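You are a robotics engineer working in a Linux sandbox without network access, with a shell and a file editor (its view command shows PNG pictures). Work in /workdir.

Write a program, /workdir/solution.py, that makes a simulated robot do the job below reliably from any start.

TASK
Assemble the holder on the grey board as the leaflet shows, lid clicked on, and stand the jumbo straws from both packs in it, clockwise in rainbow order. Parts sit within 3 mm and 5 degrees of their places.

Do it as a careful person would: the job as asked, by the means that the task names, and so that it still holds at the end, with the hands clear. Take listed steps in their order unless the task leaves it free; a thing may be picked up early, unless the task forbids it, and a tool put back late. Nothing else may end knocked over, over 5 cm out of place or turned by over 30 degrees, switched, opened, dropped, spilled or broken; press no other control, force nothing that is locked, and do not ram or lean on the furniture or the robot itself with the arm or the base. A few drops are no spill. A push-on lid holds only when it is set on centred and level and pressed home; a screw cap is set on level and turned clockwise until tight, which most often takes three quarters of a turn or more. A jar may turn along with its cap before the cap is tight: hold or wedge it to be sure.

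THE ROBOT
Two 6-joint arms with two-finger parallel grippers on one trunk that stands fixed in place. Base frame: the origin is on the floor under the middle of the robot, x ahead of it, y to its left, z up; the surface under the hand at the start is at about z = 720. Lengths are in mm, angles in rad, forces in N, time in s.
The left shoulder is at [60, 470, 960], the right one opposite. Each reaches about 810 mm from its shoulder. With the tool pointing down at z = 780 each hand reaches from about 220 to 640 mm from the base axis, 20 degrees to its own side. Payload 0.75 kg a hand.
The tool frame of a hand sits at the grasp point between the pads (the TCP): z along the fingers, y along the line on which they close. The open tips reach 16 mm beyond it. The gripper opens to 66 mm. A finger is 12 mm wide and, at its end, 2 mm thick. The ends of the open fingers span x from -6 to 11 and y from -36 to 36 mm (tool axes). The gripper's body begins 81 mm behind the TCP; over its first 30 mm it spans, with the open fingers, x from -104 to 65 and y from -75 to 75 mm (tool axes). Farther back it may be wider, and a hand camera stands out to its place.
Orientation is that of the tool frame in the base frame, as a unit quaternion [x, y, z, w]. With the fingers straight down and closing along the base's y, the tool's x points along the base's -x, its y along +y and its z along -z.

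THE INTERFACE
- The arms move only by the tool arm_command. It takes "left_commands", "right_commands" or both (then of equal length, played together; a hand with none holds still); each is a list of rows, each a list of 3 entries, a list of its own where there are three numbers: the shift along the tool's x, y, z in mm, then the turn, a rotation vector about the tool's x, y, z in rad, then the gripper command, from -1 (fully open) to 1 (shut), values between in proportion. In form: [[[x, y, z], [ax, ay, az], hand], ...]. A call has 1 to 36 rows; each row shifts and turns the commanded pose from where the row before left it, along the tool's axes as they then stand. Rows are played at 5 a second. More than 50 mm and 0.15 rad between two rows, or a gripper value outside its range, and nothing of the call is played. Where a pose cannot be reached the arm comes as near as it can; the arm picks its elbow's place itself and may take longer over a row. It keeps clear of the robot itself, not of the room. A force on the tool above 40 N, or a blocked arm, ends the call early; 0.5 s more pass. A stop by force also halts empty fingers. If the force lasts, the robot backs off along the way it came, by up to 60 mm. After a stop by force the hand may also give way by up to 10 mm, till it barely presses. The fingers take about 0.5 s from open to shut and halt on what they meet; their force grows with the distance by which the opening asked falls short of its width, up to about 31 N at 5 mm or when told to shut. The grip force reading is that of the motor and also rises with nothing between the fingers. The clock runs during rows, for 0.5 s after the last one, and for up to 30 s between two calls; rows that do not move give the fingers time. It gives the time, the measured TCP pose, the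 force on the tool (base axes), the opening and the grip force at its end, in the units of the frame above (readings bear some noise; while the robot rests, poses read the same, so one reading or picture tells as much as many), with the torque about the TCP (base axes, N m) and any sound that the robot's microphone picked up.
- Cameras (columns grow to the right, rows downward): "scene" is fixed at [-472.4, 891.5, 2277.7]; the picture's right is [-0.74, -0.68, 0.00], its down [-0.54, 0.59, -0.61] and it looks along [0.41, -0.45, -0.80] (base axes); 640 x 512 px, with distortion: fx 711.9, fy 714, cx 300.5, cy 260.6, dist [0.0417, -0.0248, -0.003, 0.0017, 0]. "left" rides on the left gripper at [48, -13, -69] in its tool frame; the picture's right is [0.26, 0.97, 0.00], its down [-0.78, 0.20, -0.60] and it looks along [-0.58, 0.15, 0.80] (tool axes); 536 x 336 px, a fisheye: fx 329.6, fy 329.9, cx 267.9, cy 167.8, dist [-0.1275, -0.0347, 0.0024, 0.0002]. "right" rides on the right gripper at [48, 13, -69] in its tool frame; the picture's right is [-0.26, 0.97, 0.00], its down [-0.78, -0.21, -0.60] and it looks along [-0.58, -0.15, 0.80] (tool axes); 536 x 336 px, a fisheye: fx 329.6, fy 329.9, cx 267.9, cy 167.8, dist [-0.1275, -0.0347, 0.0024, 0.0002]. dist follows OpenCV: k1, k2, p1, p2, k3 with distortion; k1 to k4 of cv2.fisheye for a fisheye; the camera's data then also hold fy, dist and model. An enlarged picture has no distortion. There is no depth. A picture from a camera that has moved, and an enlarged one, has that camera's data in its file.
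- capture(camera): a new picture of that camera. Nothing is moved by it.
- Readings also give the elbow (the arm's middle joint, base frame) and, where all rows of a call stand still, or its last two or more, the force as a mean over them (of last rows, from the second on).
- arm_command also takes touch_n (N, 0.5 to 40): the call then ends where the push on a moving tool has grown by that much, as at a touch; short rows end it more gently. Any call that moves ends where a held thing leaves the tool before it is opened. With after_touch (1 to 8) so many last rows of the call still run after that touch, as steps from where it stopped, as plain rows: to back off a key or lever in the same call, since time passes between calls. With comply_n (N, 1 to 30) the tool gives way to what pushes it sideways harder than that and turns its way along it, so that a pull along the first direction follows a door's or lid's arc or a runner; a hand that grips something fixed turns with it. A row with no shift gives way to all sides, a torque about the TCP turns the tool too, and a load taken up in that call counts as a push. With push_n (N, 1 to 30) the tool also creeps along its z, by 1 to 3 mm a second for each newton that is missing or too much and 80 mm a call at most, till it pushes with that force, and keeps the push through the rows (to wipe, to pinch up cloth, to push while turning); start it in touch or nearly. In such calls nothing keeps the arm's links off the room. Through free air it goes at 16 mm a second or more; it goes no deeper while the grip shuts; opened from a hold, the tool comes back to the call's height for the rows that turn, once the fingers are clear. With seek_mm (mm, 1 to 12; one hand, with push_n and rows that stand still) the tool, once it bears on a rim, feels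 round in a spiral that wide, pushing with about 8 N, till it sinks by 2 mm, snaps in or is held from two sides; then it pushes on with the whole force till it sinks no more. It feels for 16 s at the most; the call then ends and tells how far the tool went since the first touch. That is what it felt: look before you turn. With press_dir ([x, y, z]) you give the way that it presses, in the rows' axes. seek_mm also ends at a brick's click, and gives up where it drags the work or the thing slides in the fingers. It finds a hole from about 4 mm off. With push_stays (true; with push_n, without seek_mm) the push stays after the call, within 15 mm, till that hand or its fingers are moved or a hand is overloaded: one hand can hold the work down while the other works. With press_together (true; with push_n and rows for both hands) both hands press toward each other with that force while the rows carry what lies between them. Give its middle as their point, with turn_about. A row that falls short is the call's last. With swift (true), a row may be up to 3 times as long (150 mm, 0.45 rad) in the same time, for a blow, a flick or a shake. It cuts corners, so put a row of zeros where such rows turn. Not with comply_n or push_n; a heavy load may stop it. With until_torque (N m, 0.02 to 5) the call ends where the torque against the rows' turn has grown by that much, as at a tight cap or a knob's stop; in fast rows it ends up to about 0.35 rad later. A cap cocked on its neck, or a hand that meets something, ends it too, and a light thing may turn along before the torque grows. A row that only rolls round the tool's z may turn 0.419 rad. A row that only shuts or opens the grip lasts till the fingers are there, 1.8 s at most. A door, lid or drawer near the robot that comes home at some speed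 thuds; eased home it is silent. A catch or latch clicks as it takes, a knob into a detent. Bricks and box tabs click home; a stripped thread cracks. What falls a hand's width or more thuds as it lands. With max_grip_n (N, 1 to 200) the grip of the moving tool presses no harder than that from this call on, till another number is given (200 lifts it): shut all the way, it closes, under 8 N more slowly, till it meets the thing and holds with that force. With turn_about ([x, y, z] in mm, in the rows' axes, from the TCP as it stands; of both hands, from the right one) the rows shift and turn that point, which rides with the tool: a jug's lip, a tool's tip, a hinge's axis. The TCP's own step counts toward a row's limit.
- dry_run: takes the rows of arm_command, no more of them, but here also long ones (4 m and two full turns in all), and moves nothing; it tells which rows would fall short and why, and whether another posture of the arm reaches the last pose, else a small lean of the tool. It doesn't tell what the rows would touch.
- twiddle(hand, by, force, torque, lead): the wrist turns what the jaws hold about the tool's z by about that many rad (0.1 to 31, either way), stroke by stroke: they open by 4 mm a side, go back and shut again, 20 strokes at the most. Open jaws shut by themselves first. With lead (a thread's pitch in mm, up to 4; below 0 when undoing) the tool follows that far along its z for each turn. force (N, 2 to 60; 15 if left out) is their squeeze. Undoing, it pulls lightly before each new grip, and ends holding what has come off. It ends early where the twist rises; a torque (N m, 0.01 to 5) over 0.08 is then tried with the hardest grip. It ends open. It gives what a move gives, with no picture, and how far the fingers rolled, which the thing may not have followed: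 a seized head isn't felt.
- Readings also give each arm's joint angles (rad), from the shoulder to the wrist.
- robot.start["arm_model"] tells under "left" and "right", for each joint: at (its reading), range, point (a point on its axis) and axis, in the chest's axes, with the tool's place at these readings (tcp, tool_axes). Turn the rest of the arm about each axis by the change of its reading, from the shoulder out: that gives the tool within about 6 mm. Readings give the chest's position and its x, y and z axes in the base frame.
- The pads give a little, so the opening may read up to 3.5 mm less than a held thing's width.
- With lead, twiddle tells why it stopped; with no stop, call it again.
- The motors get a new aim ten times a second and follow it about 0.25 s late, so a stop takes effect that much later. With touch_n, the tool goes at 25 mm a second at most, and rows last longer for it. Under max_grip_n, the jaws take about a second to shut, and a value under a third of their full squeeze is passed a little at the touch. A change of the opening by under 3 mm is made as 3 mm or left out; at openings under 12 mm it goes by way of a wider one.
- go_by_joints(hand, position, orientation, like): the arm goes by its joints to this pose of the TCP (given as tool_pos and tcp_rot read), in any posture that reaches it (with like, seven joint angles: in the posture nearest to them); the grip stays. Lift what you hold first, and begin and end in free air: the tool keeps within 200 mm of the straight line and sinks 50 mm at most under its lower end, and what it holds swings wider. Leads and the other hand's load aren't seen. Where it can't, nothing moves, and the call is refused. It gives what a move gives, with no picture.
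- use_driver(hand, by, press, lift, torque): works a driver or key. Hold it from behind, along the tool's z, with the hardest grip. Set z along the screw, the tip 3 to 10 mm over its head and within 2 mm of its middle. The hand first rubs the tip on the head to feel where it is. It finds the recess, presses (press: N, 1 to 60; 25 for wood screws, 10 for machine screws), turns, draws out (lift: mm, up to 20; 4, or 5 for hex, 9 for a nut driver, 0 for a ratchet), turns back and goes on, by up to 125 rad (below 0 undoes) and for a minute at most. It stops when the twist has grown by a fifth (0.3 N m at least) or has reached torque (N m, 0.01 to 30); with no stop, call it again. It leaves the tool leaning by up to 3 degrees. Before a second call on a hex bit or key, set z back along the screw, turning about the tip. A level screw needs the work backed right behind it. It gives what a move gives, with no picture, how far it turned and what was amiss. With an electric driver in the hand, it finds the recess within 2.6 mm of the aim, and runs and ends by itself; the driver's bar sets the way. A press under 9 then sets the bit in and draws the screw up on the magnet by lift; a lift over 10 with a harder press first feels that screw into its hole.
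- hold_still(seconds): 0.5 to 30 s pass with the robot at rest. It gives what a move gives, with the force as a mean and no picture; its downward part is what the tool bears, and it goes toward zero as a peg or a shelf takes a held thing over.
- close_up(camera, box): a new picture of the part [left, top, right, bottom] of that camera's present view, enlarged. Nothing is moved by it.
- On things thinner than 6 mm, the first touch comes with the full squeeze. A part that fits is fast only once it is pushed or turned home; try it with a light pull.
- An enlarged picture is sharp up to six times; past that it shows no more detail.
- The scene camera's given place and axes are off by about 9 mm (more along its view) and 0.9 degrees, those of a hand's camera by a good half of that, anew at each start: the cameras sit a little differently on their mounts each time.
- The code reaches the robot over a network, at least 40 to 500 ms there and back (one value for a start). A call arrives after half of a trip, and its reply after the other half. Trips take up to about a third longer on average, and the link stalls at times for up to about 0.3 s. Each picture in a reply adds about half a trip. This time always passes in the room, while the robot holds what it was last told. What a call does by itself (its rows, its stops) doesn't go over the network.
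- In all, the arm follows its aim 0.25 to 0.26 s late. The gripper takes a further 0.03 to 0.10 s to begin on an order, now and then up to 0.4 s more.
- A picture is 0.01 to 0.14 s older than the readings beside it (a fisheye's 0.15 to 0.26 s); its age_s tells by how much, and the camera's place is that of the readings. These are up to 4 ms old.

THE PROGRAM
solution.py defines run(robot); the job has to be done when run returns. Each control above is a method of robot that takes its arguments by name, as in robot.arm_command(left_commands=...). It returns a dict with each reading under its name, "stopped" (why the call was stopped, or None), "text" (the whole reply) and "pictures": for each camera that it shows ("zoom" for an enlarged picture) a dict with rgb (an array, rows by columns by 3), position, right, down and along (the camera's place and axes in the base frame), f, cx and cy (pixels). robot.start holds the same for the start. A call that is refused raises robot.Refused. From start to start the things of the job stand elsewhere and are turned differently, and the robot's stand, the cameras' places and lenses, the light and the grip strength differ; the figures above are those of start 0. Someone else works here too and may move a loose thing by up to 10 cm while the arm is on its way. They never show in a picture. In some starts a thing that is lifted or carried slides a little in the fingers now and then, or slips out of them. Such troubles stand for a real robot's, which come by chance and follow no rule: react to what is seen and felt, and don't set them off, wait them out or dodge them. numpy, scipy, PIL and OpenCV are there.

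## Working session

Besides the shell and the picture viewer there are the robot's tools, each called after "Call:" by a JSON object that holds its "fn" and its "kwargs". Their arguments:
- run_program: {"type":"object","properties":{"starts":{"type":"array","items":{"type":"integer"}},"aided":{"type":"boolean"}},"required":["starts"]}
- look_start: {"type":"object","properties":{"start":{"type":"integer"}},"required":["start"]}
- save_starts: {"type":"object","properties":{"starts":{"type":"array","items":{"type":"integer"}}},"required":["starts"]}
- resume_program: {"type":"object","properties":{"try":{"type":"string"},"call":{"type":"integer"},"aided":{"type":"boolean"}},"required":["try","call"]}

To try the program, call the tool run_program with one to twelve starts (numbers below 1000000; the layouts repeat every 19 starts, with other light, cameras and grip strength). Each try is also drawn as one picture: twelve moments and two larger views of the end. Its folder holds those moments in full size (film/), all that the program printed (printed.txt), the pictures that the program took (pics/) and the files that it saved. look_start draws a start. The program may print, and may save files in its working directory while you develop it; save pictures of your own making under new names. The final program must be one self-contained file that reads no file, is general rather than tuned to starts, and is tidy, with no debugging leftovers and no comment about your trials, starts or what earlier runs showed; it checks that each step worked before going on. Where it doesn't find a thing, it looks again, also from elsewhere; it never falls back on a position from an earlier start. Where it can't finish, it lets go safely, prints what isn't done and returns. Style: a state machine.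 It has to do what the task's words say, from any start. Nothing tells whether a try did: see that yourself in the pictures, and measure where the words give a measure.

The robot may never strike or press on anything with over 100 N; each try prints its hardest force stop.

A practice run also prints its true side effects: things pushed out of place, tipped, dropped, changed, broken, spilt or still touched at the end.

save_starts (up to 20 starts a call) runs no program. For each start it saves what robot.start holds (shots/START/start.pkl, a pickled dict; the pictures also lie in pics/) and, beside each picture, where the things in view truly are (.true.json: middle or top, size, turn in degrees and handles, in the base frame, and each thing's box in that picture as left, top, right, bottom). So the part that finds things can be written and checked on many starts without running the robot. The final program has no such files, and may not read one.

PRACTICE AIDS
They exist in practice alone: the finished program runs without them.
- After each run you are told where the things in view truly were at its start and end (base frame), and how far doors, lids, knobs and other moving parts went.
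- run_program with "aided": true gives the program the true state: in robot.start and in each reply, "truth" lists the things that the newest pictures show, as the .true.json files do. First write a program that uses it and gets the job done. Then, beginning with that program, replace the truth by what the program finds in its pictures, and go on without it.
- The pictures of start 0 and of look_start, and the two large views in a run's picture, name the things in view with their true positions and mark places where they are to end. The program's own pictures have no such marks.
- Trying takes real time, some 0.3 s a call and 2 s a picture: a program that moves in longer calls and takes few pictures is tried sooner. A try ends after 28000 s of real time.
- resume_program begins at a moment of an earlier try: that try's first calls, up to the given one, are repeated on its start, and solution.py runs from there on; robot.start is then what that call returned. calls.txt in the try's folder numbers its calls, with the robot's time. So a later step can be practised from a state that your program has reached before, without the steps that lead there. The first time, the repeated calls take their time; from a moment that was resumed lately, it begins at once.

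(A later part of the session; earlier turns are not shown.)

```bash
cd /workdir && cat mk.sh && wc -l src/*.py && cat src/a_geom.py src/b_arm.py
```

```text
#!/bin/bash
# mk.sh [dev]  : build solution.py
cd /workdir; cat src/[a-f]_*.py > solution.py
[ "$1" = dev ] && cat exp/wrap.py >> solution.py
[ -n "$2" ] && cat $2 >> solution.py
python -m py_compile solution.py && wc -l solution.py
  158 src/a_geom.py
  195 src/b_arm.py
  244 src/c_vision.py
  344 src/d_things.py
  201 src/e_plan.py
  710 src/f_job.py
 1852 total
import copy
import itertools

import cv2
import numpy as np
from scipy.optimize import least_squares, linear_sum_assignment
from scipy.sparse.csgraph import dijkstra
from scipy.spatial.distance import cdist
from scipy.spatial.transform import Rotation

# ---------------------------------------------------------------- geometry
# Poses are 4 x 4 matrices, lengths mm, angles rad. Most helpers take batches.

UP = np.array([0.0, 0.0, 1.0])


def unit(v):
    v = np.asarray(v, float)
    return v / np.maximum(np.linalg.norm(v, axis=-1, keepdims=True), 1e-12)


def wrap(angle, period=2 * np.pi):
    return (angle + period / 2) % period - period / 2


def level(heading):
    """The horizontal unit vector with this heading."""
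    return np.stack([np.cos(heading), np.sin(heading), np.zeros_like(heading, float)], -1)


def heading_of(v):
    return np.arctan2(v[..., 1], v[..., 0])


def spin(axis, angle):
    """Rotation about the coordinate axis 0, 1 or 2."""
    angle = np.asarray(angle, float)
    i, j = (axis + 1) % 3, (axis + 2) % 3
    R = np.zeros(angle.shape + (3, 3))
    R[..., axis, axis] = 1
    R[..., i, i] = R[..., j, j] = np.cos(angle)
    R[..., j, i] = np.sin(angle)
    R[..., i, j] = -R[..., j, i]
    return R


def exp_rot(v):
    return Rotation.from_rotvec(np.array(v, float)).as_matrix()


def log_rot(R):
    return Rotation.from_matrix(np.array(R, float)).as_rotvec()


def pose(R=None, p=(0.0, 0.0, 0.0)):
    R, p = np.eye(3) if R is None else np.asarray(R), np.asarray(p, float)
    T = np.zeros(np.broadcast_shapes(R.shape[:-2], p.shape[:-1]) + (4, 4))
    T[..., :3, :3], T[..., :3, 3], T[..., 3, 3] = R, p, 1
    return T


def invert(T):
    Rt = np.swapaxes(T[..., :3, :3], -1, -2)
    return pose(Rt, -(Rt @ T[..., :3, 3:])[..., 0])


def apply(T, points):
    return np.asarray(points, float) @ np.swapaxes(T[..., :3, :3], -1, -2) + (
        T[:3, 3] if T.ndim == 2 else T[..., None, :3, 3])


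def twist(x):
    """The pose with rotation vector x[:3] and shift x[3:]."""
    x = np.asarray(x, float)
    return pose(exp_rot(x[..., :3]), x[..., 3:])


def untwist(T):
    return np.concatenate([log_rot(T[..., :3, :3]), T[..., :3, 3]], -1)


def shifted(T, d):
    return pose(T[..., :3, :3], T[..., :3, 3] + d)


def upright(x, y, z, yaw=0.0):
    return pose(spin(2, yaw), np.stack(np.broadcast_arrays(x, y, z), -1))


def grid(*axes):
    """All combinations of the values, one flat array for each axis."""
    return [a.ravel() for a in np.meshgrid(*axes, indexing="ij")]


def tool_axes(heading, tilt):
    """Fingers down with the tool's -x toward heading, then swung up that way by tilt."""
    return spin(2, heading) @ spin(1, np.pi - np.asarray(tilt))


def blend(A, B, step=12.0, turn=0.06):
    """Poses from A (left out) to B along a straight line."""
    w, d = log_rot(A[:3, :3].T @ B[:3, :3]), B[:3, 3] - A[:3, 3]
    n = max(1, int(np.ceil(max(np.linalg.norm(d) / step, np.linalg.norm(w) / turn))))
    s = np.arange(1, n + 1)[:, None] / n
    return pose(A[:3, :3] @ exp_rot(s * w), A[:3, 3] + s * d)


# -------------------------------------------------------------- kinematics

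ELBOW = np.array([59.5, 0.0, 300.0])
FOREARM, HAND = 300.0, 200.0
JOINT_AXES = (2, 1, 1, 2, 1, 2)
LINKS = np.array([[0, 0, 0], ELBOW, [0, 0, FOREARM], [0, 0, 0], [0, 0, 0], [0, 0, HAND]])
# The joints' ranges, less some margin and the postures with a stretched elbow or wrist.
WORK_LOW = np.array([-2.97, -1.73, 0.48, -2.3, 0.25, -2.97])
WORK_HIGH = np.array([2.97, 1.14, 3.02, 2.3, 2.11, 2.97])


def chain(shoulder, q):
    """Tool pose, joint axes and joint places for joint angles q."""
    q = np.asarray(q, float)
    R, p = np.eye(3), shoulder + np.zeros(q.shape[:-1] + (3,))
    axes, places = [], []
    for k, axis in enumerate(JOINT_AXES):
        R = R @ spin(axis, q[..., k])
        axes.append(R[..., axis])
        places.append(p)
        p = p + R @ LINKS[k]
    return pose(R, p), np.stack(axes, -2), np.stack(places, -2)


def solve_joints(shoulder, T):
    """Elbow-up joint angles for tool pose T; NaN where it is out of reach."""
    R = T[..., :3, :3]
    w = T[..., :3, 3] - HAND * R[..., 2] - shoulder
    upper, out = np.linalg.norm(ELBOW), np.hypot(w[..., 0], w[..., 1])
    cosine = (out ** 2 + w[..., 2] ** 2 - upper ** 2 - FOREARM ** 2) / (2 * upper * FOREARM)
    bend = np.arccos(np.where(np.abs(cosine) < 1, cosine, np.nan))
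    crank = np.arctan2(ELBOW[0], ELBOW[2])
    q1, q3 = heading_of(w), bend + crank
    q2 = np.arctan2(out, w[..., 2]) - crank - np.arctan2(
        FOREARM * np.sin(bend), upper + FOREARM * np.cos(bend))
    M = np.swapaxes(spin(2, q1) @ spin(1, q2 + q3), -1, -2) @ R
    q5 = np.arctan2(np.hypot(M[..., 0, 2], M[..., 1, 2]), M[..., 2, 2])
    return np.stack([q1, q2, q3, np.arctan2(M[..., 1, 2], M[..., 0, 2]), q5,
                     np.arctan2(M[..., 2, 1], -M[..., 2, 0])], -1)


def gravity_load(q):
    """The arm's own weight as a torque on each joint, in N m (approximate masses)."""
    T, axes, places = chain(np.zeros(3), q)
    elbow, wrist = places[..., 2, :], places[..., 3, :]
    load = np.zeros(np.shape(q))
    for kg, centre, joints in ((0.9, elbow / 2, 2), (0.9, (elbow + wrist) / 2, 3),
                               (1.1, 0.6 * wrist + 0.4 * T[..., :3, 3], 6)):
        torque = np.cross(centre[..., None, :] - places, -9.81e-3 * kg * UP)
        load[..., :joints] += (torque * axes).sum(-1)[..., :joints]
    return load


# -------------------------------------------------------------------- arms

FULL_OPENING = 66.0
# An arm's reading errors: joint offsets, give per N m of load, camera turn and camera shift.
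ERROR_SPREAD = np.array([0.02, 0.02, 0.02, 0.04, 0.04, 0.04] + [4e-4, 6e-4, 6e-4, 3e-3, 3e-3, 1e-4]
                        + [0.007] * 3 + [4.0] * 3)
# How far a joint trails its command: per N m of load, and to either side by friction.
SAG = np.array([0, 2.1, 1.1, 10, 10, 0]) * 1e-3
DRAG = np.array([2.2, 2.0, 2.0, 1.3, 2.2, 1.2]) * 1e-3
DRAG_PER_LOAD = np.array([0, 1.25, 1.2, 3.0, 0, 0]) * 1e-3
SOFTNESS = np.array([3.7, 3.7, 3.7, 12, 12, 12]) * 1e-3    # rad per N m that a joint presses with


class Setback(Exception):
    """A step did not work out."""


def camera_pose(picture):
    u, _, vt = np.linalg.svd(np.array([picture["right"], picture["down"], picture["along"]]).T)
    return pose(u @ vt, picture["position"])


def hand_balls(sign, opening):
    """Balls (x, y, z, radius in the tool frame) that fill the fingers, the hand and its camera."""
    back, across, side = grid([2, 9, 17, 26, 37, 49, 62], [-1, 0, 1], [-1, 1])
    half, radius = np.minimum(6 + 0.39 * back, 30), np.minimum(1 + 0.18 * back, 12)
    fingers = np.c_[across * (half - radius), side * (opening / 2 + radius), 16 - back, radius]
    rail = np.stack(grid([-15, 15], np.linspace(-62, 62, 7), [-86], [16]), -1)
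    wrist = np.stack(grid([0], [0], [-115, -145, -175, -205], [36]), -1)
    return np.r_[fingers, rail, wrist, [[51, -13 * sign, -80, 21], [-58, 0, -118, 32], [-86, 0, -118, 32]]]


class Arm:
    """One arm: true poses from its readings, and moves that allow for sag and friction."""

    def __init__(self, robot, side):
        start = robot.start
        self.robot, self.side, self.sign = robot, side, 1 if side == "left" else -1
        self.shoulder = np.add(start["arm_model"][side]["point"][1], start["chest position"])
        self.errors = np.zeros(len(ERROR_SPREAD))
        self.read(start)
        self.lens = start["pictures"][side]
        self.mount = invert(chain(self.shoulder, self.q)[0]) @ camera_pose(self.lens)
        # The commanded joint angles, the side to which friction holds each joint back,
        # and what the joints trailed by beyond that.
        self.aim, self.lean, self.spare = self.q.copy(), np.zeros(6), np.zeros(6)
        self.other, self.jaws, self.heard = None, -1.0, ""
        self.held, self.hold = None, None    # the part in the fingers, and its pose in the tool frame

    def read(self, reply):
        turn = Rotation.from_quat(reply[self.side + "_tcp_rot"]).as_matrix()
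        self.q = solve_joints(self.shoulder, pose(turn, reply[self.side + "_tool_pos"]))
        self.opening, self.force = reply[self.side + "_opening"], np.array(reply[self.side + "_contact_force"])

    def call(self, control, **arguments):
        """Use a control of the robot. Both arms are read anew, since their joints creep."""
        reply = getattr(self.robot, control)(**arguments)
        self.read(reply)
        self.other.read(reply)
        self.heard += str(reply.get("heard") or "")
        return reply

    def tool(self, q=None, errors=None):
        """The true tool pose at the joint readings q (by default the present ones)."""
        q, e = self.q if q is None else q, self.errors if errors is None else errors
        return chain(self.shoulder, q + e[..., :6] + e[..., 6:12] * gravity_load(q))[0]

    def eye(self, errors=None):
        """The camera's true pose in the tool frame."""
        return self.mount @ twist((self.errors if errors is None else errors)[..., 12:])

    def joints_for(self, T):
        """The joint readings at which the tool truly is at T; NaN where it cannot be."""
        q = solve_joints(self.shoulder, T)
        q = q - self.errors[:6] - self.errors[6:12] * gravity_load(q)
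        return np.where(((q > WORK_LOW) & (q < WORK_HIGH)).all(-1, keepdims=True), q, np.nan)

    @staticmethod
    def strain(q):
        """0 where there is ample room to work round these joint readings, 1 at the limits."""
        room = np.minimum(q - WORK_LOW, WORK_HIGH - q) / np.array([0.2, 0.2, 0.4, 0.3, 0.35, 0.2])
        return np.nan_to_num(np.maximum(1 - room.min(-1), 0), nan=np.inf)

    def balls(self, q, opening=None, loaded=True):
        """Middles and radii of balls that fill the arm and what it holds."""
        balls = hand_balls(self.sign, self.opening if opening is None else opening)
        if loaded and self.held:
            balls = np.r_[balls, np.c_[apply(self.hold, self.held.balls[:, :3]), self.held.balls[:, 3]]]
        T, _, places = chain(self.shoulder, q + self.errors[:6])
        shares = np.array([[0.5, 0.5, 0], [0.25, 0.75, 0]] + [[0, 1 - s, s] for s in np.linspace(0, 0.9, 7)])
        links = shares @ places[..., 1:4, :]
        return np.concatenate([apply(T, balls[:, :3]), links], -2), np.r_[balls[:, 3], np.full(len(shares), 42)]

    def behind_fingers(self, rays):
        """Which rays, given in the camera's frame, meet the hand's own fingers."""
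        eye = self.eye()
        rays, blocked = rays @ eye[:3, :3].T, np.zeros(rays.shape[:-1], bool)
        for z in np.linspace(-50, 18, 18):
            p = eye[:3, 3] + rays * ((z - eye[2, 3]) / np.maximum(rays[..., 2:], 1e-3))
            taper, out = 0.39 * (18 - z), np.abs(p[..., 1]) - self.opening / 2
            blocked |= (np.abs(p[..., 0]) < 7 + taper) & (out > -1.5) & (out < 4 + taper)
        return blocked

    @staticmethod
    def lag(q, lean):
        load = gravity_load(q)
        return lean * (DRAG + DRAG_PER_LOAD * np.abs(load)) - SAG * load

    def send(self, rows, **options):
        for first in range(0, len(rows), 36):
            stopped = self.call("arm_command", **{self.side + "_commands": rows[first:first + 36]},
                                **options)["stopped"]
            if stopped:
                self.take_up_aim()
                self.other.take_up_aim()
                raise Setback(f"the {self.side} arm {stopped}")

    def rows_to(self, aims, pace):
        """Rows through these commanded joint angles, at most pace mm each."""
        rows, last = [], chain(self.shoulder, self.aim)[0]
        for T in chain(self.shoulder, np.asarray(aims))[0]:
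            for step in blend(last, T, pace, 0.14):
                x = untwist(invert(last) @ step)
                rows.append([x[3:].tolist(), x[:3].tolist(), self.jaws])
                last = step
        self.aim = np.array(aims[-1])
        return rows

    def follow(self, path):
        """Go through joint readings; small steps build on the lag that the last move left."""
        if not np.isfinite(path).all():
            raise Setback(f"a pose is out of the {self.side} arm's reach")
        aims, last = [], self.q
        for q in path:
            self.lean = np.clip(self.lean + (q - last) / 0.002, -1, 1)
            self.spare = self.spare * np.exp(-np.abs(q - last).max() / 0.3)
            aims.append(q + self.lag(q, self.lean) + self.spare)
            last = q
        self.send(self.rows_to(aims, 45.0))
        self.spare = self.aim - self.q - self.lag(self.q, self.lean)

    def line(self, T, pace=10.0):
        """Move the tool to T along a straight line, by pace mm a row."""
        self.follow(self.joints_for(blend(self.tool(), T, pace)))

    def press(self, newtons):
        """Press down by so much more, and no harder to any side."""
        T, axes, places = chain(self.shoulder, self.q)
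        torques = (np.cross(T[:3, 3] - places, -1e-3 * newtons * UP) * axes).sum(-1)
        self.send(self.rows_to([self.aim + SOFTNESS * torques], 3.0))

    def bears(self):
        """Whether the force on the tool is more than the joints' friction can account for."""
        return np.linalg.norm(self.force / [25, 25, 15]) > 1

    def settle(self, target, point=(0, 0, 0), within=0.6, tries=8):
        """Shift the tool until one of its points is at target or it bears on something; True if it got there."""
        for _ in range(tries):
            T = self.tool()
            miss = target - apply(T, point)
            if (np.abs(miss) < within).all() or self.bears():
                break
            self.line(shifted(T, np.where(np.abs(miss) > np.divide(within, 2), miss, 0)))
        return bool((np.abs(target - apply(self.tool(), point)) < within).all())

    def take_up_aim(self):
        """Aim at where the arm is by an absolute command, so that rows build on a known pose."""
        self.lean, self.spare = np.zeros(6), np.zeros(6)
        self.aim = self.q + self.lag(self.q, self.lean)
        T = chain(self.shoulder, self.aim)[0]
        self.call("go_by_joints", hand=self.side, position=T[:3, 3].tolist(),
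                  orientation=Rotation.from_matrix(T[:3, :3]).as_quat().tolist())

    def set_jaws(self, width, rows=3, **options):
        self.jaws = 1 - 2 * width / FULL_OPENING
        self.send([[[0, 0, 0], [0, 0, 0], self.jaws]] * rows, **options)

    def grips(self, part):
        return abs(self.opening - part.width + 1) < 4.5

    def look(self, points, margin=8):
        """An enlarged picture of the part of the hand camera's view that holds these points."""
        X = apply(invert(self.tool() @ self.eye()), points)
        off_axis = np.minimum(np.arctan2(np.hypot(X[:, 0], X[:, 1]), X[:, 2]), 1.0)
        radius = off_axis * np.polyval([*self.lens["dist"][::-1], 1], off_axis ** 2)
        pixels = unit(X[:, :2]) * (self.lens["f"] * radius)[:, None] + [self.lens["cx"], self.lens["cy"]]
        size = np.array(self.lens["rgb"].shape[1::-1])
        low, high = np.clip(pixels.min(0) - margin, 0, size), np.clip(pixels.max(0) + margin, 0, size)
        side = int(np.clip((high - low).max(), 80, size[1]))
        corner = np.clip((low + high - side) / 2, 0, size - side).astype(int)
        self.call("hold_still", seconds=0.8)    # pictures are a little older than their readings
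        reply = self.robot.close_up(camera=self.side, box=[*corner.tolist(), *(corner + side).tolist()])
        return View(self, reply["pictures"]["zoom"])
```

```bash
cd /workdir && cat src/c_vision.py
```

```text
# ------------------------------------------------------------------ vision
# A model gives, for an eye in the thing's own frame, a list of edges (points, tangents,
# channel). The channel's value is higher on the left of the tangent, as the eye sees it.

RAINBOW = ("red", "orange", "yellow", "green", "blue", "purple")
# Hue in degrees, and how far off it a pixel may be.
HUES = {"red": (1, 17), "orange": (23, 17), "yellow": (52, 22), "green": (143, 28),
        "blue": (216, 28), "purple": (265, 30), "holder": (105, 75), "amber": (40, 35)}


class View:
    """A hand camera's enlarged picture and the pose it was taken from."""

    def __init__(self, arm, picture):
        self.arm, self.f, self.centre = arm, picture["f"], np.array([picture["cx"], picture["cy"]])
        self.q = solve_joints(arm.shoulder, camera_pose(picture) @ invert(arm.mount))
        self.cam = arm.tool(self.q) @ arm.eye()
        rgb = cv2.GaussianBlur(picture["rgb"].astype(np.float32), (0, 0), 1.0)
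        self.rgb = rgb / (cv2.GaussianBlur(rgb.mean(2), (0, 0), 10)[..., None] + 15)
        self.free, self.channels = self.past_hands(), {}

    def past_hands(self):
        """The pixels that the camera's own fingers and the other arm leave free."""
        height, width = self.rgb.shape[:2]
        u, v = np.meshgrid(np.linspace(0, width, 90), np.linspace(0, height, 90))
        rays = unit(np.dstack([(np.dstack([u, v]) - self.centre) / self.f, np.ones_like(u)]))
        middles, radii = self.arm.other.balls(self.arm.other.q, loaded=False)
        middles = apply(invert(self.cam), middles)
        beside = (middles ** 2).sum(1) - np.maximum(rays @ middles.T, 0) ** 2
        blocked = self.arm.behind_fingers(rays) | (beside < (radii + 4) ** 2).any(-1)
        free = cv2.resize((~blocked).astype(np.float32), (width, height)) > 0.9
        return np.pad(free[3:-3, 3:-3], 3).astype(np.float32)

    def channel(self, name):
        """Brightness, or how much there is of any or of one colour; a minus turns it over."""
        if name.startswith("-"):
            return -self.channel(name[1:])
        if name not in self.channels:
            if name == "light":
                self.channels[name] = self.rgb.mean(2)
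            elif name == "colour":
                self.channels[name] = np.ptp(self.rgb, axis=2)
            else:
                r, g, b = self.rgb.transpose(2, 0, 1)
                hue, width = np.radians(HUES[name])
                chroma = (r - (g + b) / 2 + 0.866j * (g - b)) * np.exp(-1j * hue)
                off = np.maximum(np.abs(chroma.imag) - 0.4 * np.tan(width) * chroma.real, 0)
                self.channels[name] = np.clip(
                    chroma.real - off / (0.6 * np.tan(width)), 0, None).astype(np.float32)
        return self.channels[name]

    def pixels(self, X):
        """Pixels of points given in the camera's frame."""
        return X[..., :2] * (self.f / np.maximum(X[..., 2:], 1.0)) + self.centre

    def values(self, image, pixels):
        return cv2.remap(image, pixels.astype(np.float32).reshape(len(pixels), -1, 2), None,
                         cv2.INTER_LINEAR).reshape(pixels.shape[:-1] + image.shape[2:])

    def drops(self, channel, across, millimetre):
        """How steeply a channel falls along rows of pixels that run outward across an edge.

        For the channel "step" any change of colour counts. So it does on a glossy straw's flank,
        which mirrors its neighbours, if the straw's own colour lies a little farther in."""
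        rgb = self.values(self.rgb, across)
        step = np.linalg.norm(rgb[:, :-4] - rgb[:, 4:], axis=2)
        if channel == "step":
            return step - 0.05
        profile = self.values(self.channel(channel), across)
        if channel not in RAINBOW:
            return profile[:, :-4] - profile[:, 4:]
        core = np.maximum(*(self.values(self.channel(channel), across[:, 2:-2] - depth * millimetre[:, None])
                            for depth in (1, 3)))    # a highlight may lie at either depth
        return step * np.clip((core - profile[:, 4:]) / 0.3, 0, 1)


def hidden(points, eye, cylinders):
    """Which points the cylinders (pose, radius, length along z) hide from the eye."""
    out = np.zeros(len(points), bool)
    for T, radius, length in cylinders:
        p = apply(invert(T), points)
        d = apply(invert(T), eye) - p
        ends = np.sort((np.array([0.0, length]) - p[:, 2:]) / np.where(d[:, 2:] == 0, 1e-9, d[:, 2:]))
        first, last = np.maximum(ends[:, 0], 0), np.minimum(ends[:, 1], 1)
        s = np.clip(-(p * d)[:, :2].sum(1) / ((d[:, :2] ** 2).sum(1) + 1e-9), first, last)
        out |= (first < last) & (np.linalg.norm((p + s[:, None] * d)[:, :2], axis=1) < radius)
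    return out


def circle(radius, z, count, centres=((0, 0),)):
    """Points, outward normals and tangents of circles about the z axis or other centres."""
    out = level(np.arange(count) * 2 * np.pi / count)
    points = np.concatenate([out * radius + [x, y, z] for x, y in centres])
    out = np.tile(out, (len(centres), 1))
    return points, out, np.cross(UP, out)


def ring(radius, count, turn=0.0):
    return radius * level(turn + np.arange(count) * 2 * np.pi / count)[:, :2]


def stroke(a, b, count, channel):
    s = (np.arange(count)[:, None] + 0.5) / count
    return (1 - s) * a + s * b, np.tile(unit(np.subtract(b, a)), (count, 1)), channel


def loop(points, channel):
    """A closed edge through points that run anticlockwise round where the channel is high."""
    return points, unit(np.roll(points, -1, 0) - np.roll(points, 1, 0)), channel


def placed(model, T, eye):
    """The edges of a model that stands at T in the frame of the eye."""
    return [(apply(T, p), t @ T[:3, :3].T, channel) for p, t, channel in model(apply(invert(T), eye))]


def rim(eye, radius, z, top, count, channel):
    """The arc of a cylinder's top or bottom end that belongs to its silhouette."""
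    points, out, along = circle(radius, z, count)
    sight = unit(eye - points)
    keep = (sight * out).sum(1) * (1 if (eye[2] > z) == top else -1) < 0.05
    return points[keep], along[keep] * np.sign(eye[2] - z), channel


def flanks(eye, radius, low, high, count, channel, taper=0.0):
    """The two straight sides of a cylinder's silhouette. taper: the radius's growth along z."""
    span = np.hypot(eye[0], eye[1])
    if span < 1.2 * radius:
        return []
    right, left = level(heading_of(eye) + np.array([1, -1]) * np.arccos(radius / span))
    low, high = ([side * (radius + taper * z) + z * UP for side in (right, left)] for z in (low, high))
    return [stroke(low[0], high[0], count, channel), stroke(high[1], low[1], count, channel)]


def without(edges, eye, cylinders):
    seen = [~hidden(points, eye, cylinders) for points, _, _ in edges]
    return [(p[keep], t[keep], channel) for (p, t, channel), keep in zip(edges, seen)]


def sweep(view, model, starts, reach, step, gap, across=False):
    """Slide a model from each of some poses, level or across the line of sight.

    Gives the best pose and its score (0 to 1)."""
    steps = np.arange(-(reach // step), reach // step + 1) * step
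    shifts = np.stack(grid(steps, steps, [0.0]), -1) @ (view.cam[:3, :3].T if across else np.eye(3))
    shifts = shifts[np.linalg.norm(shifts, axis=1) <= reach + step / 2]
    blur = 0.4 * step * view.f / np.linalg.norm(starts[0][:3, 3] - view.cam[:3, 3])
    images, best = {}, (starts[0], 0.0)
    for T in starts:
        eye, total, seen, count = apply(invert(T), view.cam[:3, 3]), np.zeros(len(shifts)), 0.0, 1
        for points, tangents, channel in model(eye):
            points, tangents = points[::3], tangents[::3]
            if len(points) and channel != "step":
                if channel not in images:
                    images[channel] = cv2.GaussianBlur(view.channel(channel), (0, 0), blur)
                out = gap * unit(np.cross(tangents, eye - points))
                inner, outer = (view.pixels(apply(invert(view.cam) @ T, points + s * out)
                                            + (shifts @ view.cam[:3, :3])[:, None]) for s in (-1, 1))
                free = view.values(view.free, inner) * view.values(view.free, outer)
                drop = view.values(images[channel], inner) - view.values(images[channel], outer)
                total += (free * np.tanh(drop / 0.2)).sum(1)
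                seen, count = seen + free.sum(1), count + len(points)
        score = 2 * total / (seen + count)
        if score.max() > best[1]:
            best = shifted(T, shifts[score.argmax()]), score.max()
    return best


def match_edges(view, model, T, cylinders, reach):
    """Look for each visible edge point within reach mm of where the pose T puts it.

    Gives, for each edge, the offsets found in pixels and their slopes by the pose's twist,
    and the number of points that should have been seen."""
    M, found, expected = invert(view.cam) @ T, [], 0
    for points, tangents, channel in model(invert(M)[:3, 3]):
        X = apply(M, points)
        keep = (X[:, 2] > 20) & ~hidden(apply(T, points), view.cam[:3, 3], cylinders)
        if keep.any():
            keep &= view.values(view.free, view.pixels(X)) > 0.99
        if not keep.any():
            continue
        points, X, expected = points[keep], X[keep], expected + keep.sum()
        normal = unit(np.cross(X, tangents[keep] @ M[:3, :3].T)[:, :2])
        half = np.ceil(max(reach * view.f / X[:, 2].mean(), 2.0))
        s = np.arange(-half - 1.5, half + 2, 0.5)
        across = view.pixels(X)[:, None] + normal[:, None] * s[:, None]
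        drop, s = view.drops(channel, across, normal * view.f / X[:, 2:]), s[2:-2]
        peak = (drop[:, 1:-1] >= drop[:, :-2]) & (drop[:, 1:-1] > drop[:, 2:]) & (drop[:, 1:-1] > 0.035)
        k = 1 + (peak * drop[:, 1:-1] * np.exp(-(s[1:-1] / half) ** 2)).argmax(1)
        a, b, c = (drop[np.arange(len(k)), k + i] for i in (-1, 0, 1))
        offset = s[k] + 0.25 * (c - a) / np.maximum(2 * b - a - c, 1e-6)
        slope = np.c_[normal, -(normal * X[:, :2]).sum(1) / X[:, 2]] * view.f / X[:, 2:] @ M[:3, :3]
        good = peak.any(1)
        found.append((offset[good], np.c_[np.cross(points, slope), slope][good], half))
    return found, expected


class Fit:
    """A model's pose fitted to its edges in some views, starting from a guess.

    spread: how far the guess may be off, as a twist in the thing's frame. share: the part of
    the visible edge points that were found. weight: the pictures' information on the twist."""

    def __init__(self, views, model, guess, spread, cylinders=(), reach=4.0):
        self.T, prior = guess, np.diag(np.asarray(spread, float) ** -2)
        for scale in (1, 1, 0.7, 0.5, 0.3, 0.2, 0.1, 0.05):
            matches = [match_edges(v, model, self.T, cylinders, reach * scale) for v in views]
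            edges = [edge for found, _ in matches for edge in found]
            self.expected, self.count = sum(n for _, n in matches), 0
            self.weight = np.zeros((6, 6))
            if edges:
                self.improve(edges, prior, untwist(invert(guess) @ self.T))
        self.share = self.count / max(self.expected, 1)

    def doubt(self, point):
        """How far off a point of the thing may be, going by the pictures alone."""
        slope = np.c_[np.cross(np.eye(3), point).T, np.eye(3)]
        return np.sqrt(np.linalg.eigvalsh(slope @ np.linalg.solve(self.weight + 1e-3 * np.eye(6), slope.T))[-1])

    def improve(self, edges, prior, gone):
        """One robust step. Each edge may also seem a little wider or narrower than it is."""
        sizes = [len(offset) for offset, _, _ in edges]
        offset = np.concatenate([edge[0] for edge in edges])
        J = np.c_[np.concatenate([edge[1] for edge in edges]), np.repeat(np.eye(len(edges)), sizes, 0)]
        scale, x = np.repeat([edge[2] for edge in edges], sizes), np.zeros(J.shape[1])
        for shrink in (1.0, 0.6, 0.4, 0.3, 0.3):
            w = 1 / (1 + ((offset - J @ x) / (shrink * scale)) ** 2) ** 2 / (0.3 * scale) ** 2
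            H, g = J.T @ (w[:, None] * J), J.T @ (w * offset)
            H[6:, 6:] += np.eye(len(edges)) / 0.6 ** 2
            self.weight = H[:6, :6] - H[:6, 6:] @ np.linalg.solve(H[6:, 6:], H[6:, :6])
            H[:6, :6] += prior
            g[:6] -= prior @ gone
            x = np.linalg.solve(H, g)
        self.T = self.T @ twist(x[:6])
        self.count = int((np.abs(offset - J @ x) < 1.2).sum())


def fuse(views, fits, model, guess, spread, cylinders=()):
    """One Fit to all the views, started from where the fits to the single views agree."""
    weight = sum(fit.weight for fit in fits) + np.diag(np.asarray(spread, float) ** -2)
    pull = sum(fit.weight @ untwist(invert(guess) @ fit.T) for fit in fits)
    return Fit(views, model, guess @ twist(np.linalg.solve(weight, pull)), spread, cylinders, 2.5)
```

```bash
cd /workdir && cat src/d_things.py
```

```text
# -------------------------------------------------------------- the things

TABLE, BOARD = 720.0, 726.0
STRAW_LENGTH, STRAW_RADIUS = 210.0, 6.0
STRAW_TOP = BOARD + 13 + STRAW_LENGTH    # when it stands on the insert in the cup


class Solid:
    """A box or, with a radius, a tube or cylinder about z, given by its middle and half sizes."""

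    def __init__(self, T, half, radius=None):
        self.inverse, self.half, self.radius = invert(T), np.array(half, float), radius

    def distance(self, points):
        p = apply(self.inverse, points)
        if self.radius is not None:
            p = np.stack([np.hypot(p[..., 0], p[..., 1]) - self.radius, p[..., 2]], -1)
        out = np.abs(p) - self.half
        return np.linalg.norm(np.maximum(out, 0), axis=-1) + np.minimum(out.max(-1), 0)


def block(T, low, high):
    return Solid(T @ pose(p=np.add(low, high) / 2), np.subtract(high, low) / 2)


def drum(T, radius, low, high, bore=None):
    bore = -radius if bore is None else bore
    return Solid(T @ upright(0, 0, (low + high) / 2), [(radius - bore) / 2, (high - low) / 2],
                 (radius + bore) / 2)


class Thing:
    """Something that is known by its edges. T is its pose as last seen, or None.

    height: where its origin rests. marks: points that a picture of it should hold, taken from
    one of the distances and slopes. period: the turn after which a round thing's edges repeat."""

    T, period, turns, stride, least_share = None, None, (0.0,), 3.0, 0.6
    resting = (0.004, 0.004, 0.1, 20, 20, 1.5)    # how far it may be turned and shifted while it stands
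    tip = np.zeros(3)    # the point that has to be guided to its place
    distances, slopes, held_slopes = (190, 250, 320), (45, 60, 75, 88), (33, 40, 47)

    def at_rest(self, T):
        return upright(T[0, 3], T[1, 3], self.height, heading_of(T[:3, 0]))

    def edges(self, eye):
        return self.outline(eye)

    def accept(self, fit):
        return fit if fit.share > self.least_share and fit.count > 30 else None

    def spot(self, view, guess, reach, spread, cylinders=()):
        """Its Fit if the view shows it within reach mm of the guess, else None."""
        starts = guess @ pose(spin(2, [turn for turn in self.turns if reach > 30 or abs(turn) < 0.15]))
        T, score = sweep(view, self.outline, starts, reach, self.stride, max(self.stride, 2.5))
        if score < 0.3:
            return None
        T = Fit([view], self.outline, T, spread, cylinders, 2 * self.stride).T
        if self.period:
            turns = np.arange(-self.period / 2, self.period / 2, 0.035)
            T = sweep(view, self.edges, T @ pose(spin(2, turns)), 1.0, 1.0, 1.2)[0]
        return self.accept(Fit([view], self.edges, T, spread, cylinders, 2.5))

    def track(self, view, guesses, reach, spread, cylinders=()):
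        """Its Fit if the view shows it near one of the guesses, and turned much like it, else None."""
        T = sweep(view, self.edges, guesses, reach, 1.2, 1.2, across=True)[0]
        return self.accept(Fit([view], self.edges, T, spread, cylinders, 2.0))


class Cup(Thing):
    """The origin is in the middle of the rim."""

    name, height, depth, stride, least_share = "cup", BOARD + 105, 100.0, 4.0, 0.62
    resting = (0.004, 0.004, 0.001, 20, 20, 1.5)    # no picture tells its turn
    marks = circle(52.0, 0.0, 8)[0]

    def outline(self, eye):
        return [loop(circle(48.5, -1.0, 90)[0], "holder"), loop(circle(46.5, -1.0, 90)[0], "-light")]

    @staticmethod
    def wall(eye):
        return flanks(eye, 49.7, -95, -8, 24, "step", taper=0.02) if eye[2] < 2 * np.hypot(*eye[:2]) else []

    def edges(self, eye):
        return [rim(eye, 49.85, -1.0, True, 90, "holder"), loop(circle(46.85, -1.0, 90)[0], "-light"),
                *self.wall(eye)]

    def solids(self):
        return [drum(self.T, 50, -105, 0, bore=47)]


class Insert(Thing):
    """The origin is in the top of the disc."""

    name, foot, period, least_share = "insert", 8.0, np.pi, 0.68
    in_cup = False
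    marks = circle(45.0, 0.0, 8)[0]
    dots = np.concatenate([ring(16.0, 10), ring(26.4, 16), ring(36.0, 22)])
    stem = ((upright(0, 0, 0), 5.0, 62.0), (upright(0, 0, 60), 9.5, 21.0))
    bulk = (*stem, (upright(0, 0, -foot), 44.0, foot))
    balls = np.r_[np.c_[ring(35, 12), np.tile([-4, 7.5], (12, 1))], [[0, 0, 30, 4]]]
    handle, width, squeeze = 72.0, 16.0, 20

    @property
    def height(self):
        return (Cup.height - Cup.depth if self.in_cup else BOARD) + self.foot

    def visible(self, edge, eye):
        """The part of an edge that neither the stem nor the cup's wall hides."""
        points, along, channel = edge
        at_rim = points + (eye - points) * (Cup.depth - self.foot) / eye[2]
        keep = (np.hypot(at_rim[:, 0], at_rim[:, 1]) < 44) | (not self.in_cup)
        return without([(points[keep], along[keep], channel)], eye, self.stem)

    def outline(self, eye):
        return self.visible(loop(circle(43.2, 0.0, 90)[0], "light"), eye)

    def edges(self, eye):
        points, _, along = circle(1.7, 0.0, 6, self.dots)
        return self.outline(eye) + self.visible((points, along, "-light"), eye)

    def solids(self):
        return [drum(self.T, 43, -self.foot, 0), drum(self.T, 8, 0, 80)]


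class Lid(Thing):
    """The origin is in the top face, under the flower."""

    name, foot, period, least_share = "lid", 22.6, np.pi / 6, 0.55
    seated, on_cup, clicked = Cup.height + 15.5, False, False
    marks = circle(56.0, -5.0, 8)[0]
    holes = ring(36.1, 12)
    flower = ((upright(0, 0, 0), 15.5, 18.0),)
    bulk = ((upright(0, 0, -foot), 55.0, foot),)
    balls = np.c_[ring(42.5, 16), np.tile([-11.3, 11.3], (16, 1))]
    handle, width, squeeze = 13.5, 26.0, 200

    def __init__(self):
        self.straws = {}    # the colour that stands in each hole

    @property
    def height(self):
        return self.seated if self.on_cup else BOARD + self.foot

    def hole(self, k):
        return apply(self.T, [*self.holes[k], 0])

    def posts(self, but=None):
        """The standing straws in its own frame, as cylinders wide enough to allow for their lean."""
        return [(upright(*self.holes[k], 0), 7.5, STRAW_TOP - self.seated) for k in self.straws if k != but]

    def standing(self, but=None):
        return [(self.T @ T, radius, length) for T, radius, length in self.posts(but)]

    def outline(self, eye):
        sides = [rim(eye, 53.5, -2.1, True, 90, "holder"), rim(eye, 53.5, -self.foot, False, 90, "holder")]
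        middle = [loop(circle(13.0, 16.0, 36)[0], "light"), loop(circle(5.8, 17.6, 36)[0], "yellow")]
        return without(without(sides, eye, self.flower) + middle, eye, self.posts()) + self.straw_feet(eye)

    def straw_feet(self, eye):
        return [edge for k, colour in self.straws.items() for edge in without(
            placed(straw_model(colour, 3, 30), upright(*self.holes[k], 0), eye), eye, self.posts(k))]

    def edges(self, eye):
        bores, out, along = circle(6.71, -1.2, 18, self.holes)
        sight = unit(eye - bores)
        clear = (sight * out).sum(1) < 0.8 * sight[:, 2]
        petals = np.stack([ring(12.05, 12), ring(14.27, 12, np.pi / 12)], 1).reshape(24, 2)
        corners = np.c_[petals, np.full(24, 16.2)]
        sides = np.roll(corners, -1, 0) - corners
        away = (np.cross(sides, UP) * (eye - corners)).sum(1) < 0
        flat = [(bores[clear], along[clear], "-holder"), rim(eye, 53.3, -2.13, True, 90, "holder")]
        own = without(flat, eye, self.flower) + [((corners + sides / 2)[away], unit(sides)[away], "-holder")]
        if self.on_cup:
            own += without(placed(Cup.wall, upright(0, 0, Cup.height - self.seated), eye), eye, self.bulk)
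        elif eye[2] < np.hypot(*eye[:2]):
            own += [rim(eye, 53.3, -self.foot, False, 90, "step"), *flanks(eye, 53.3, -19, -4, 6, "step")]
        return without(own, eye, self.posts()) + self.straw_feet(eye)

    def solids(self):
        return [drum(self.T, 54, BOARD - self.height, 0), drum(self.T, 15, 0, 19)] + [
            drum(T, radius, 0, length) for T, radius, length in self.standing()]


class Leaflet(Thing):
    """The origin is in the middle of the foot; x points away from the reader."""

    name, height, stride = "leaflet", TABLE, 4.0
    turns = np.radians(np.arange(-12, 13, 3))
    distances, slopes = (430, 500, 570), (25, 35, 45, 55)
    # The printed face, with x to the reader's right and y up the sheet.
    face = pose(spin(2, -np.pi / 2) @ spin(0, np.pi / 3), [0, 0, 7.3])
    marks = apply(face, [[-175, 240, 0], [-175, 185, 0], [-50, 215, 0], [70, 240, 0], [160, 45, 0], [95, 20, 0]])
    # Its largest figures: middle, half sizes and squareness.
    figures = ((-151, 214.2, 21.8, 30.6, 2.8), (-50.3, 214.2, 21.7, 30.5, 2.8),
               (50.3, 214.2, 18, 30.7, 3), (125.4, 43.2, 34.5, 34.5, 2))

    def outline(self, eye):
        out = ring(1.0, 48)
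        shapes = [[u, v] + out * [a, b] / np.linalg.norm(out, power, axis=1)[:, None]
                  for u, v, a, b, power in self.figures]
        return [loop(apply(self.face, np.c_[shape, np.zeros(48)]), "-light") for shape in shapes]

    def solids(self):
        """The sheet with its stand, and the room behind it where other things stand."""
        return [block(self.T @ self.face, (-210, -9, -200), (210, 297, 0)),
                block(self.T, (150, -900, 0), (900, 900, 320)),
                block(self.T, (100, 210, 0), (900, 900, 200))]


def straw_model(colour, first=0.0, last=STRAW_LENGTH):
    """The silhouette of part of a straw. The origin is at its top, z runs to its tip."""
    def edges(eye):
        ends = [rim(eye, STRAW_RADIUS, z, z > 0, 24, colour) for z in (first, last) if z in (0, STRAW_LENGTH)]
        return ends + flanks(eye, STRAW_RADIUS, first, last, int((last - first) / 3), colour)
    return edges


class Straw(Thing):
    """The origin is at the end that is gripped; z runs to the tip."""

    tip = STRAW_LENGTH * UP
    marks = np.outer([60, 110, 160, 190, 200, 205, 209, 212], UP)
    balls = np.c_[np.outer(np.linspace(5, 205, 17), UP), np.full(17, STRAW_RADIUS)]
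    bulk = ((pose(), STRAW_RADIUS + 2, STRAW_LENGTH),)
    handle, width, squeeze, held_slopes = 16.0, 12.0, 10, (25, 33, 42)

    def __init__(self, colour, pack):
        self.name, self.colour, self.pack = f"{colour} straw of the {pack.name}", colour, pack
        self.hole = None    # the lid's hole into which it was let down

    @property
    def slot(self):
        """Its slot in the pack; None once it is out."""
        return next((k for k, colour in self.pack.slots.items() if colour == self.colour), None)

    def outline(self, eye):
        return straw_model(self.colour, 40)(eye)

    def solids(self):
        return [drum(self.T, STRAW_RADIUS, 0, STRAW_LENGTH)]


class Pack(Thing):
    """The origin is in the middle of the straws' free ends; x runs into the sleeve."""

    height, mouth, middle = TABLE + 17, 115.0, np.array([126.0, 0, 0])
    comb = 60.0    # the straws lie in the shallow notches of this comb, and of one inside the sleeve
    least_share = 0.45    # the straws have play in their slots
    pull = STRAW_LENGTH - mouth + 10    # so far a straw has to be drawn
    turns = np.radians(np.arange(-40, 41, 4))
    distances, slopes = (290, 340), (55, 70, 85)
    marks = np.array([[-5, 80, 0], [-5, -80, 0], [175, 90, 14], [175, -90, 14]], float)
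    stripe = np.array([[163, -88, 14], [173, -88, 14], [173, 88, 14], [163, 88, 14]], float)

    def __init__(self, name):
        self.name, self.slots, self.home = name, dict.fromkeys(range(6), "colour"), None

    @staticmethod
    def slot(k):
        """The pose of the straw in slot k: x up, z into the sleeve."""
        return pose(spin(2, np.pi) @ spin(1, -np.pi / 2), [0, (k - 2.5) * 28, 0])

    def lying(self):
        """The straws in it, as cylinders."""
        return [(self.T @ self.slot(k), STRAW_RADIUS + 2, STRAW_LENGTH) for k in self.slots]

    def outline(self, eye):
        sides = zip(self.stripe, np.roll(self.stripe, -1, 0), (6, 40, 6, 40))
        return [stroke(a, b, count, "amber") for a, b, count in sides] + [
            edge for k, colour in self.slots.items()
            for edge in placed(straw_model(colour, 0, 75), self.slot(k), eye)]

    def way_out(self, straw):
        return self.pull + apply(invert(self.T), straw.T[:3, 3])[0]

    @classmethod
    def about_comb(cls, turn, way):
        """A turn of a straw about the comb, in the straw's frame. way: how far it still has to be drawn."""
        comb = (cls.comb + cls.pull - way) * UP
        return pose(turn, comb - turn @ comb)

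    @classmethod
    def draw(cls, T, way):
        """The poses by which a straw is drawn from T: clear of the comb, under the sleeve's top,
        and sloping so that the fingers pass over the board."""
        drawn, slopes = np.linspace([0, 0.015], [way, 0.03], 5).T
        return shifted(T, 2.2 * UP) @ cls.about_comb(spin(1, -slopes), way) @ pose(p=np.outer(-drawn, UP))

    def astray(self, T):
        """How far the pose T is from where it was found; 1 is as much as a thing may be left out of place."""
        turn = wrap(heading_of(T[:3, 0]) - heading_of(self.home[:3, 0]))
        away = apply(T, self.middle) - apply(self.home, self.middle)
        return max(np.hypot(*away[:2]) / 50, abs(turn) / np.radians(30))

    def places(self, least_x):
        """Places to which it may be slid and how far its corners would go, the nearest first.

        None of them reaches over the board or farther from the robot, where other things lie,
        and none has its middle nearer to the table's edge than least_x or than at first."""
        turn, x, y = grid(np.radians(np.arange(-32, 33, 4)), np.arange(-70, 1, 10), np.arange(-10, 41, 10))
        middle = apply(self.home, self.middle)
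        places = upright(middle[0] + x, middle[1] + y * np.sign(self.home[1, 0]), self.height,
                         heading_of(self.home[:3, 0]) + turn) @ pose(p=-self.middle)
        corners = np.stack(grid([0, 216], [-88, 88], [0]), -1)
        moved = apply(places, corners)
        fits = (middle[0] + x >= min(least_x, middle[0])) & (
            moved[..., 0].max(1) < apply(self.home, corners)[:, 0].max() + 8)
        efforts = np.linalg.norm(moved - apply(self.T, corners), axis=-1).mean(1)[fits]
        return zip(places[fits][np.argsort(efforts)], np.sort(efforts))

    def name_colours(self, view, T):
        """Tell which colour lies in which slot."""
        points = np.array([apply(T @ self.slot(k), np.outer(np.arange(8, 100, 4), UP)) for k in range(6)])
        pixels = view.pixels(apply(invert(view.cam), points))
        amounts = np.array([np.median(view.values(view.channel(c), pixels), axis=1) for c in RAINBOW])
        slots = linear_sum_assignment(amounts / (amounts.max(0) + 1e-6), maximize=True)[1]
        if amounts[range(6), slots].min() < 0.1:
            raise Setback(f"the colours in the {self.name} are not clear")
        self.slots = dict(zip(slots.tolist(), RAINBOW))

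    def solids(self):
        return [block(self.T, (0, -84, -17), (self.mouth, 84, 6)),
                block(self.T, (self.mouth, -88, -17), (216, 88, 14))]


class FallenStraw(Thing):
    """A straw that lies about. The origin is in its middle; x runs along it."""

    height, stride = TABLE + 10, 4.0
    turns = np.radians(np.arange(-90, 90, 3))
    distances, slopes = (290, 340), (55, 70, 85)
    marks = np.outer([-110, -55, 0, 55, 110], [1, 0, 0])
    # Its poses as a Straw that is gripped at the one or the other end.
    ends = pose(spin(2, [0, np.pi])) @ shifted(Pack.slot(2.5), [-STRAW_LENGTH / 2, 0, 0])

    def __init__(self, straw):
        self.name, self.colour = straw.name, straw.colour
        self.T = upright(*apply(straw.T, straw.tip / 2)[:2], self.height, heading_of(straw.T[:3, 2]))

    def outline(self, eye):
        return placed(straw_model(self.colour), self.ends[0], eye)
```

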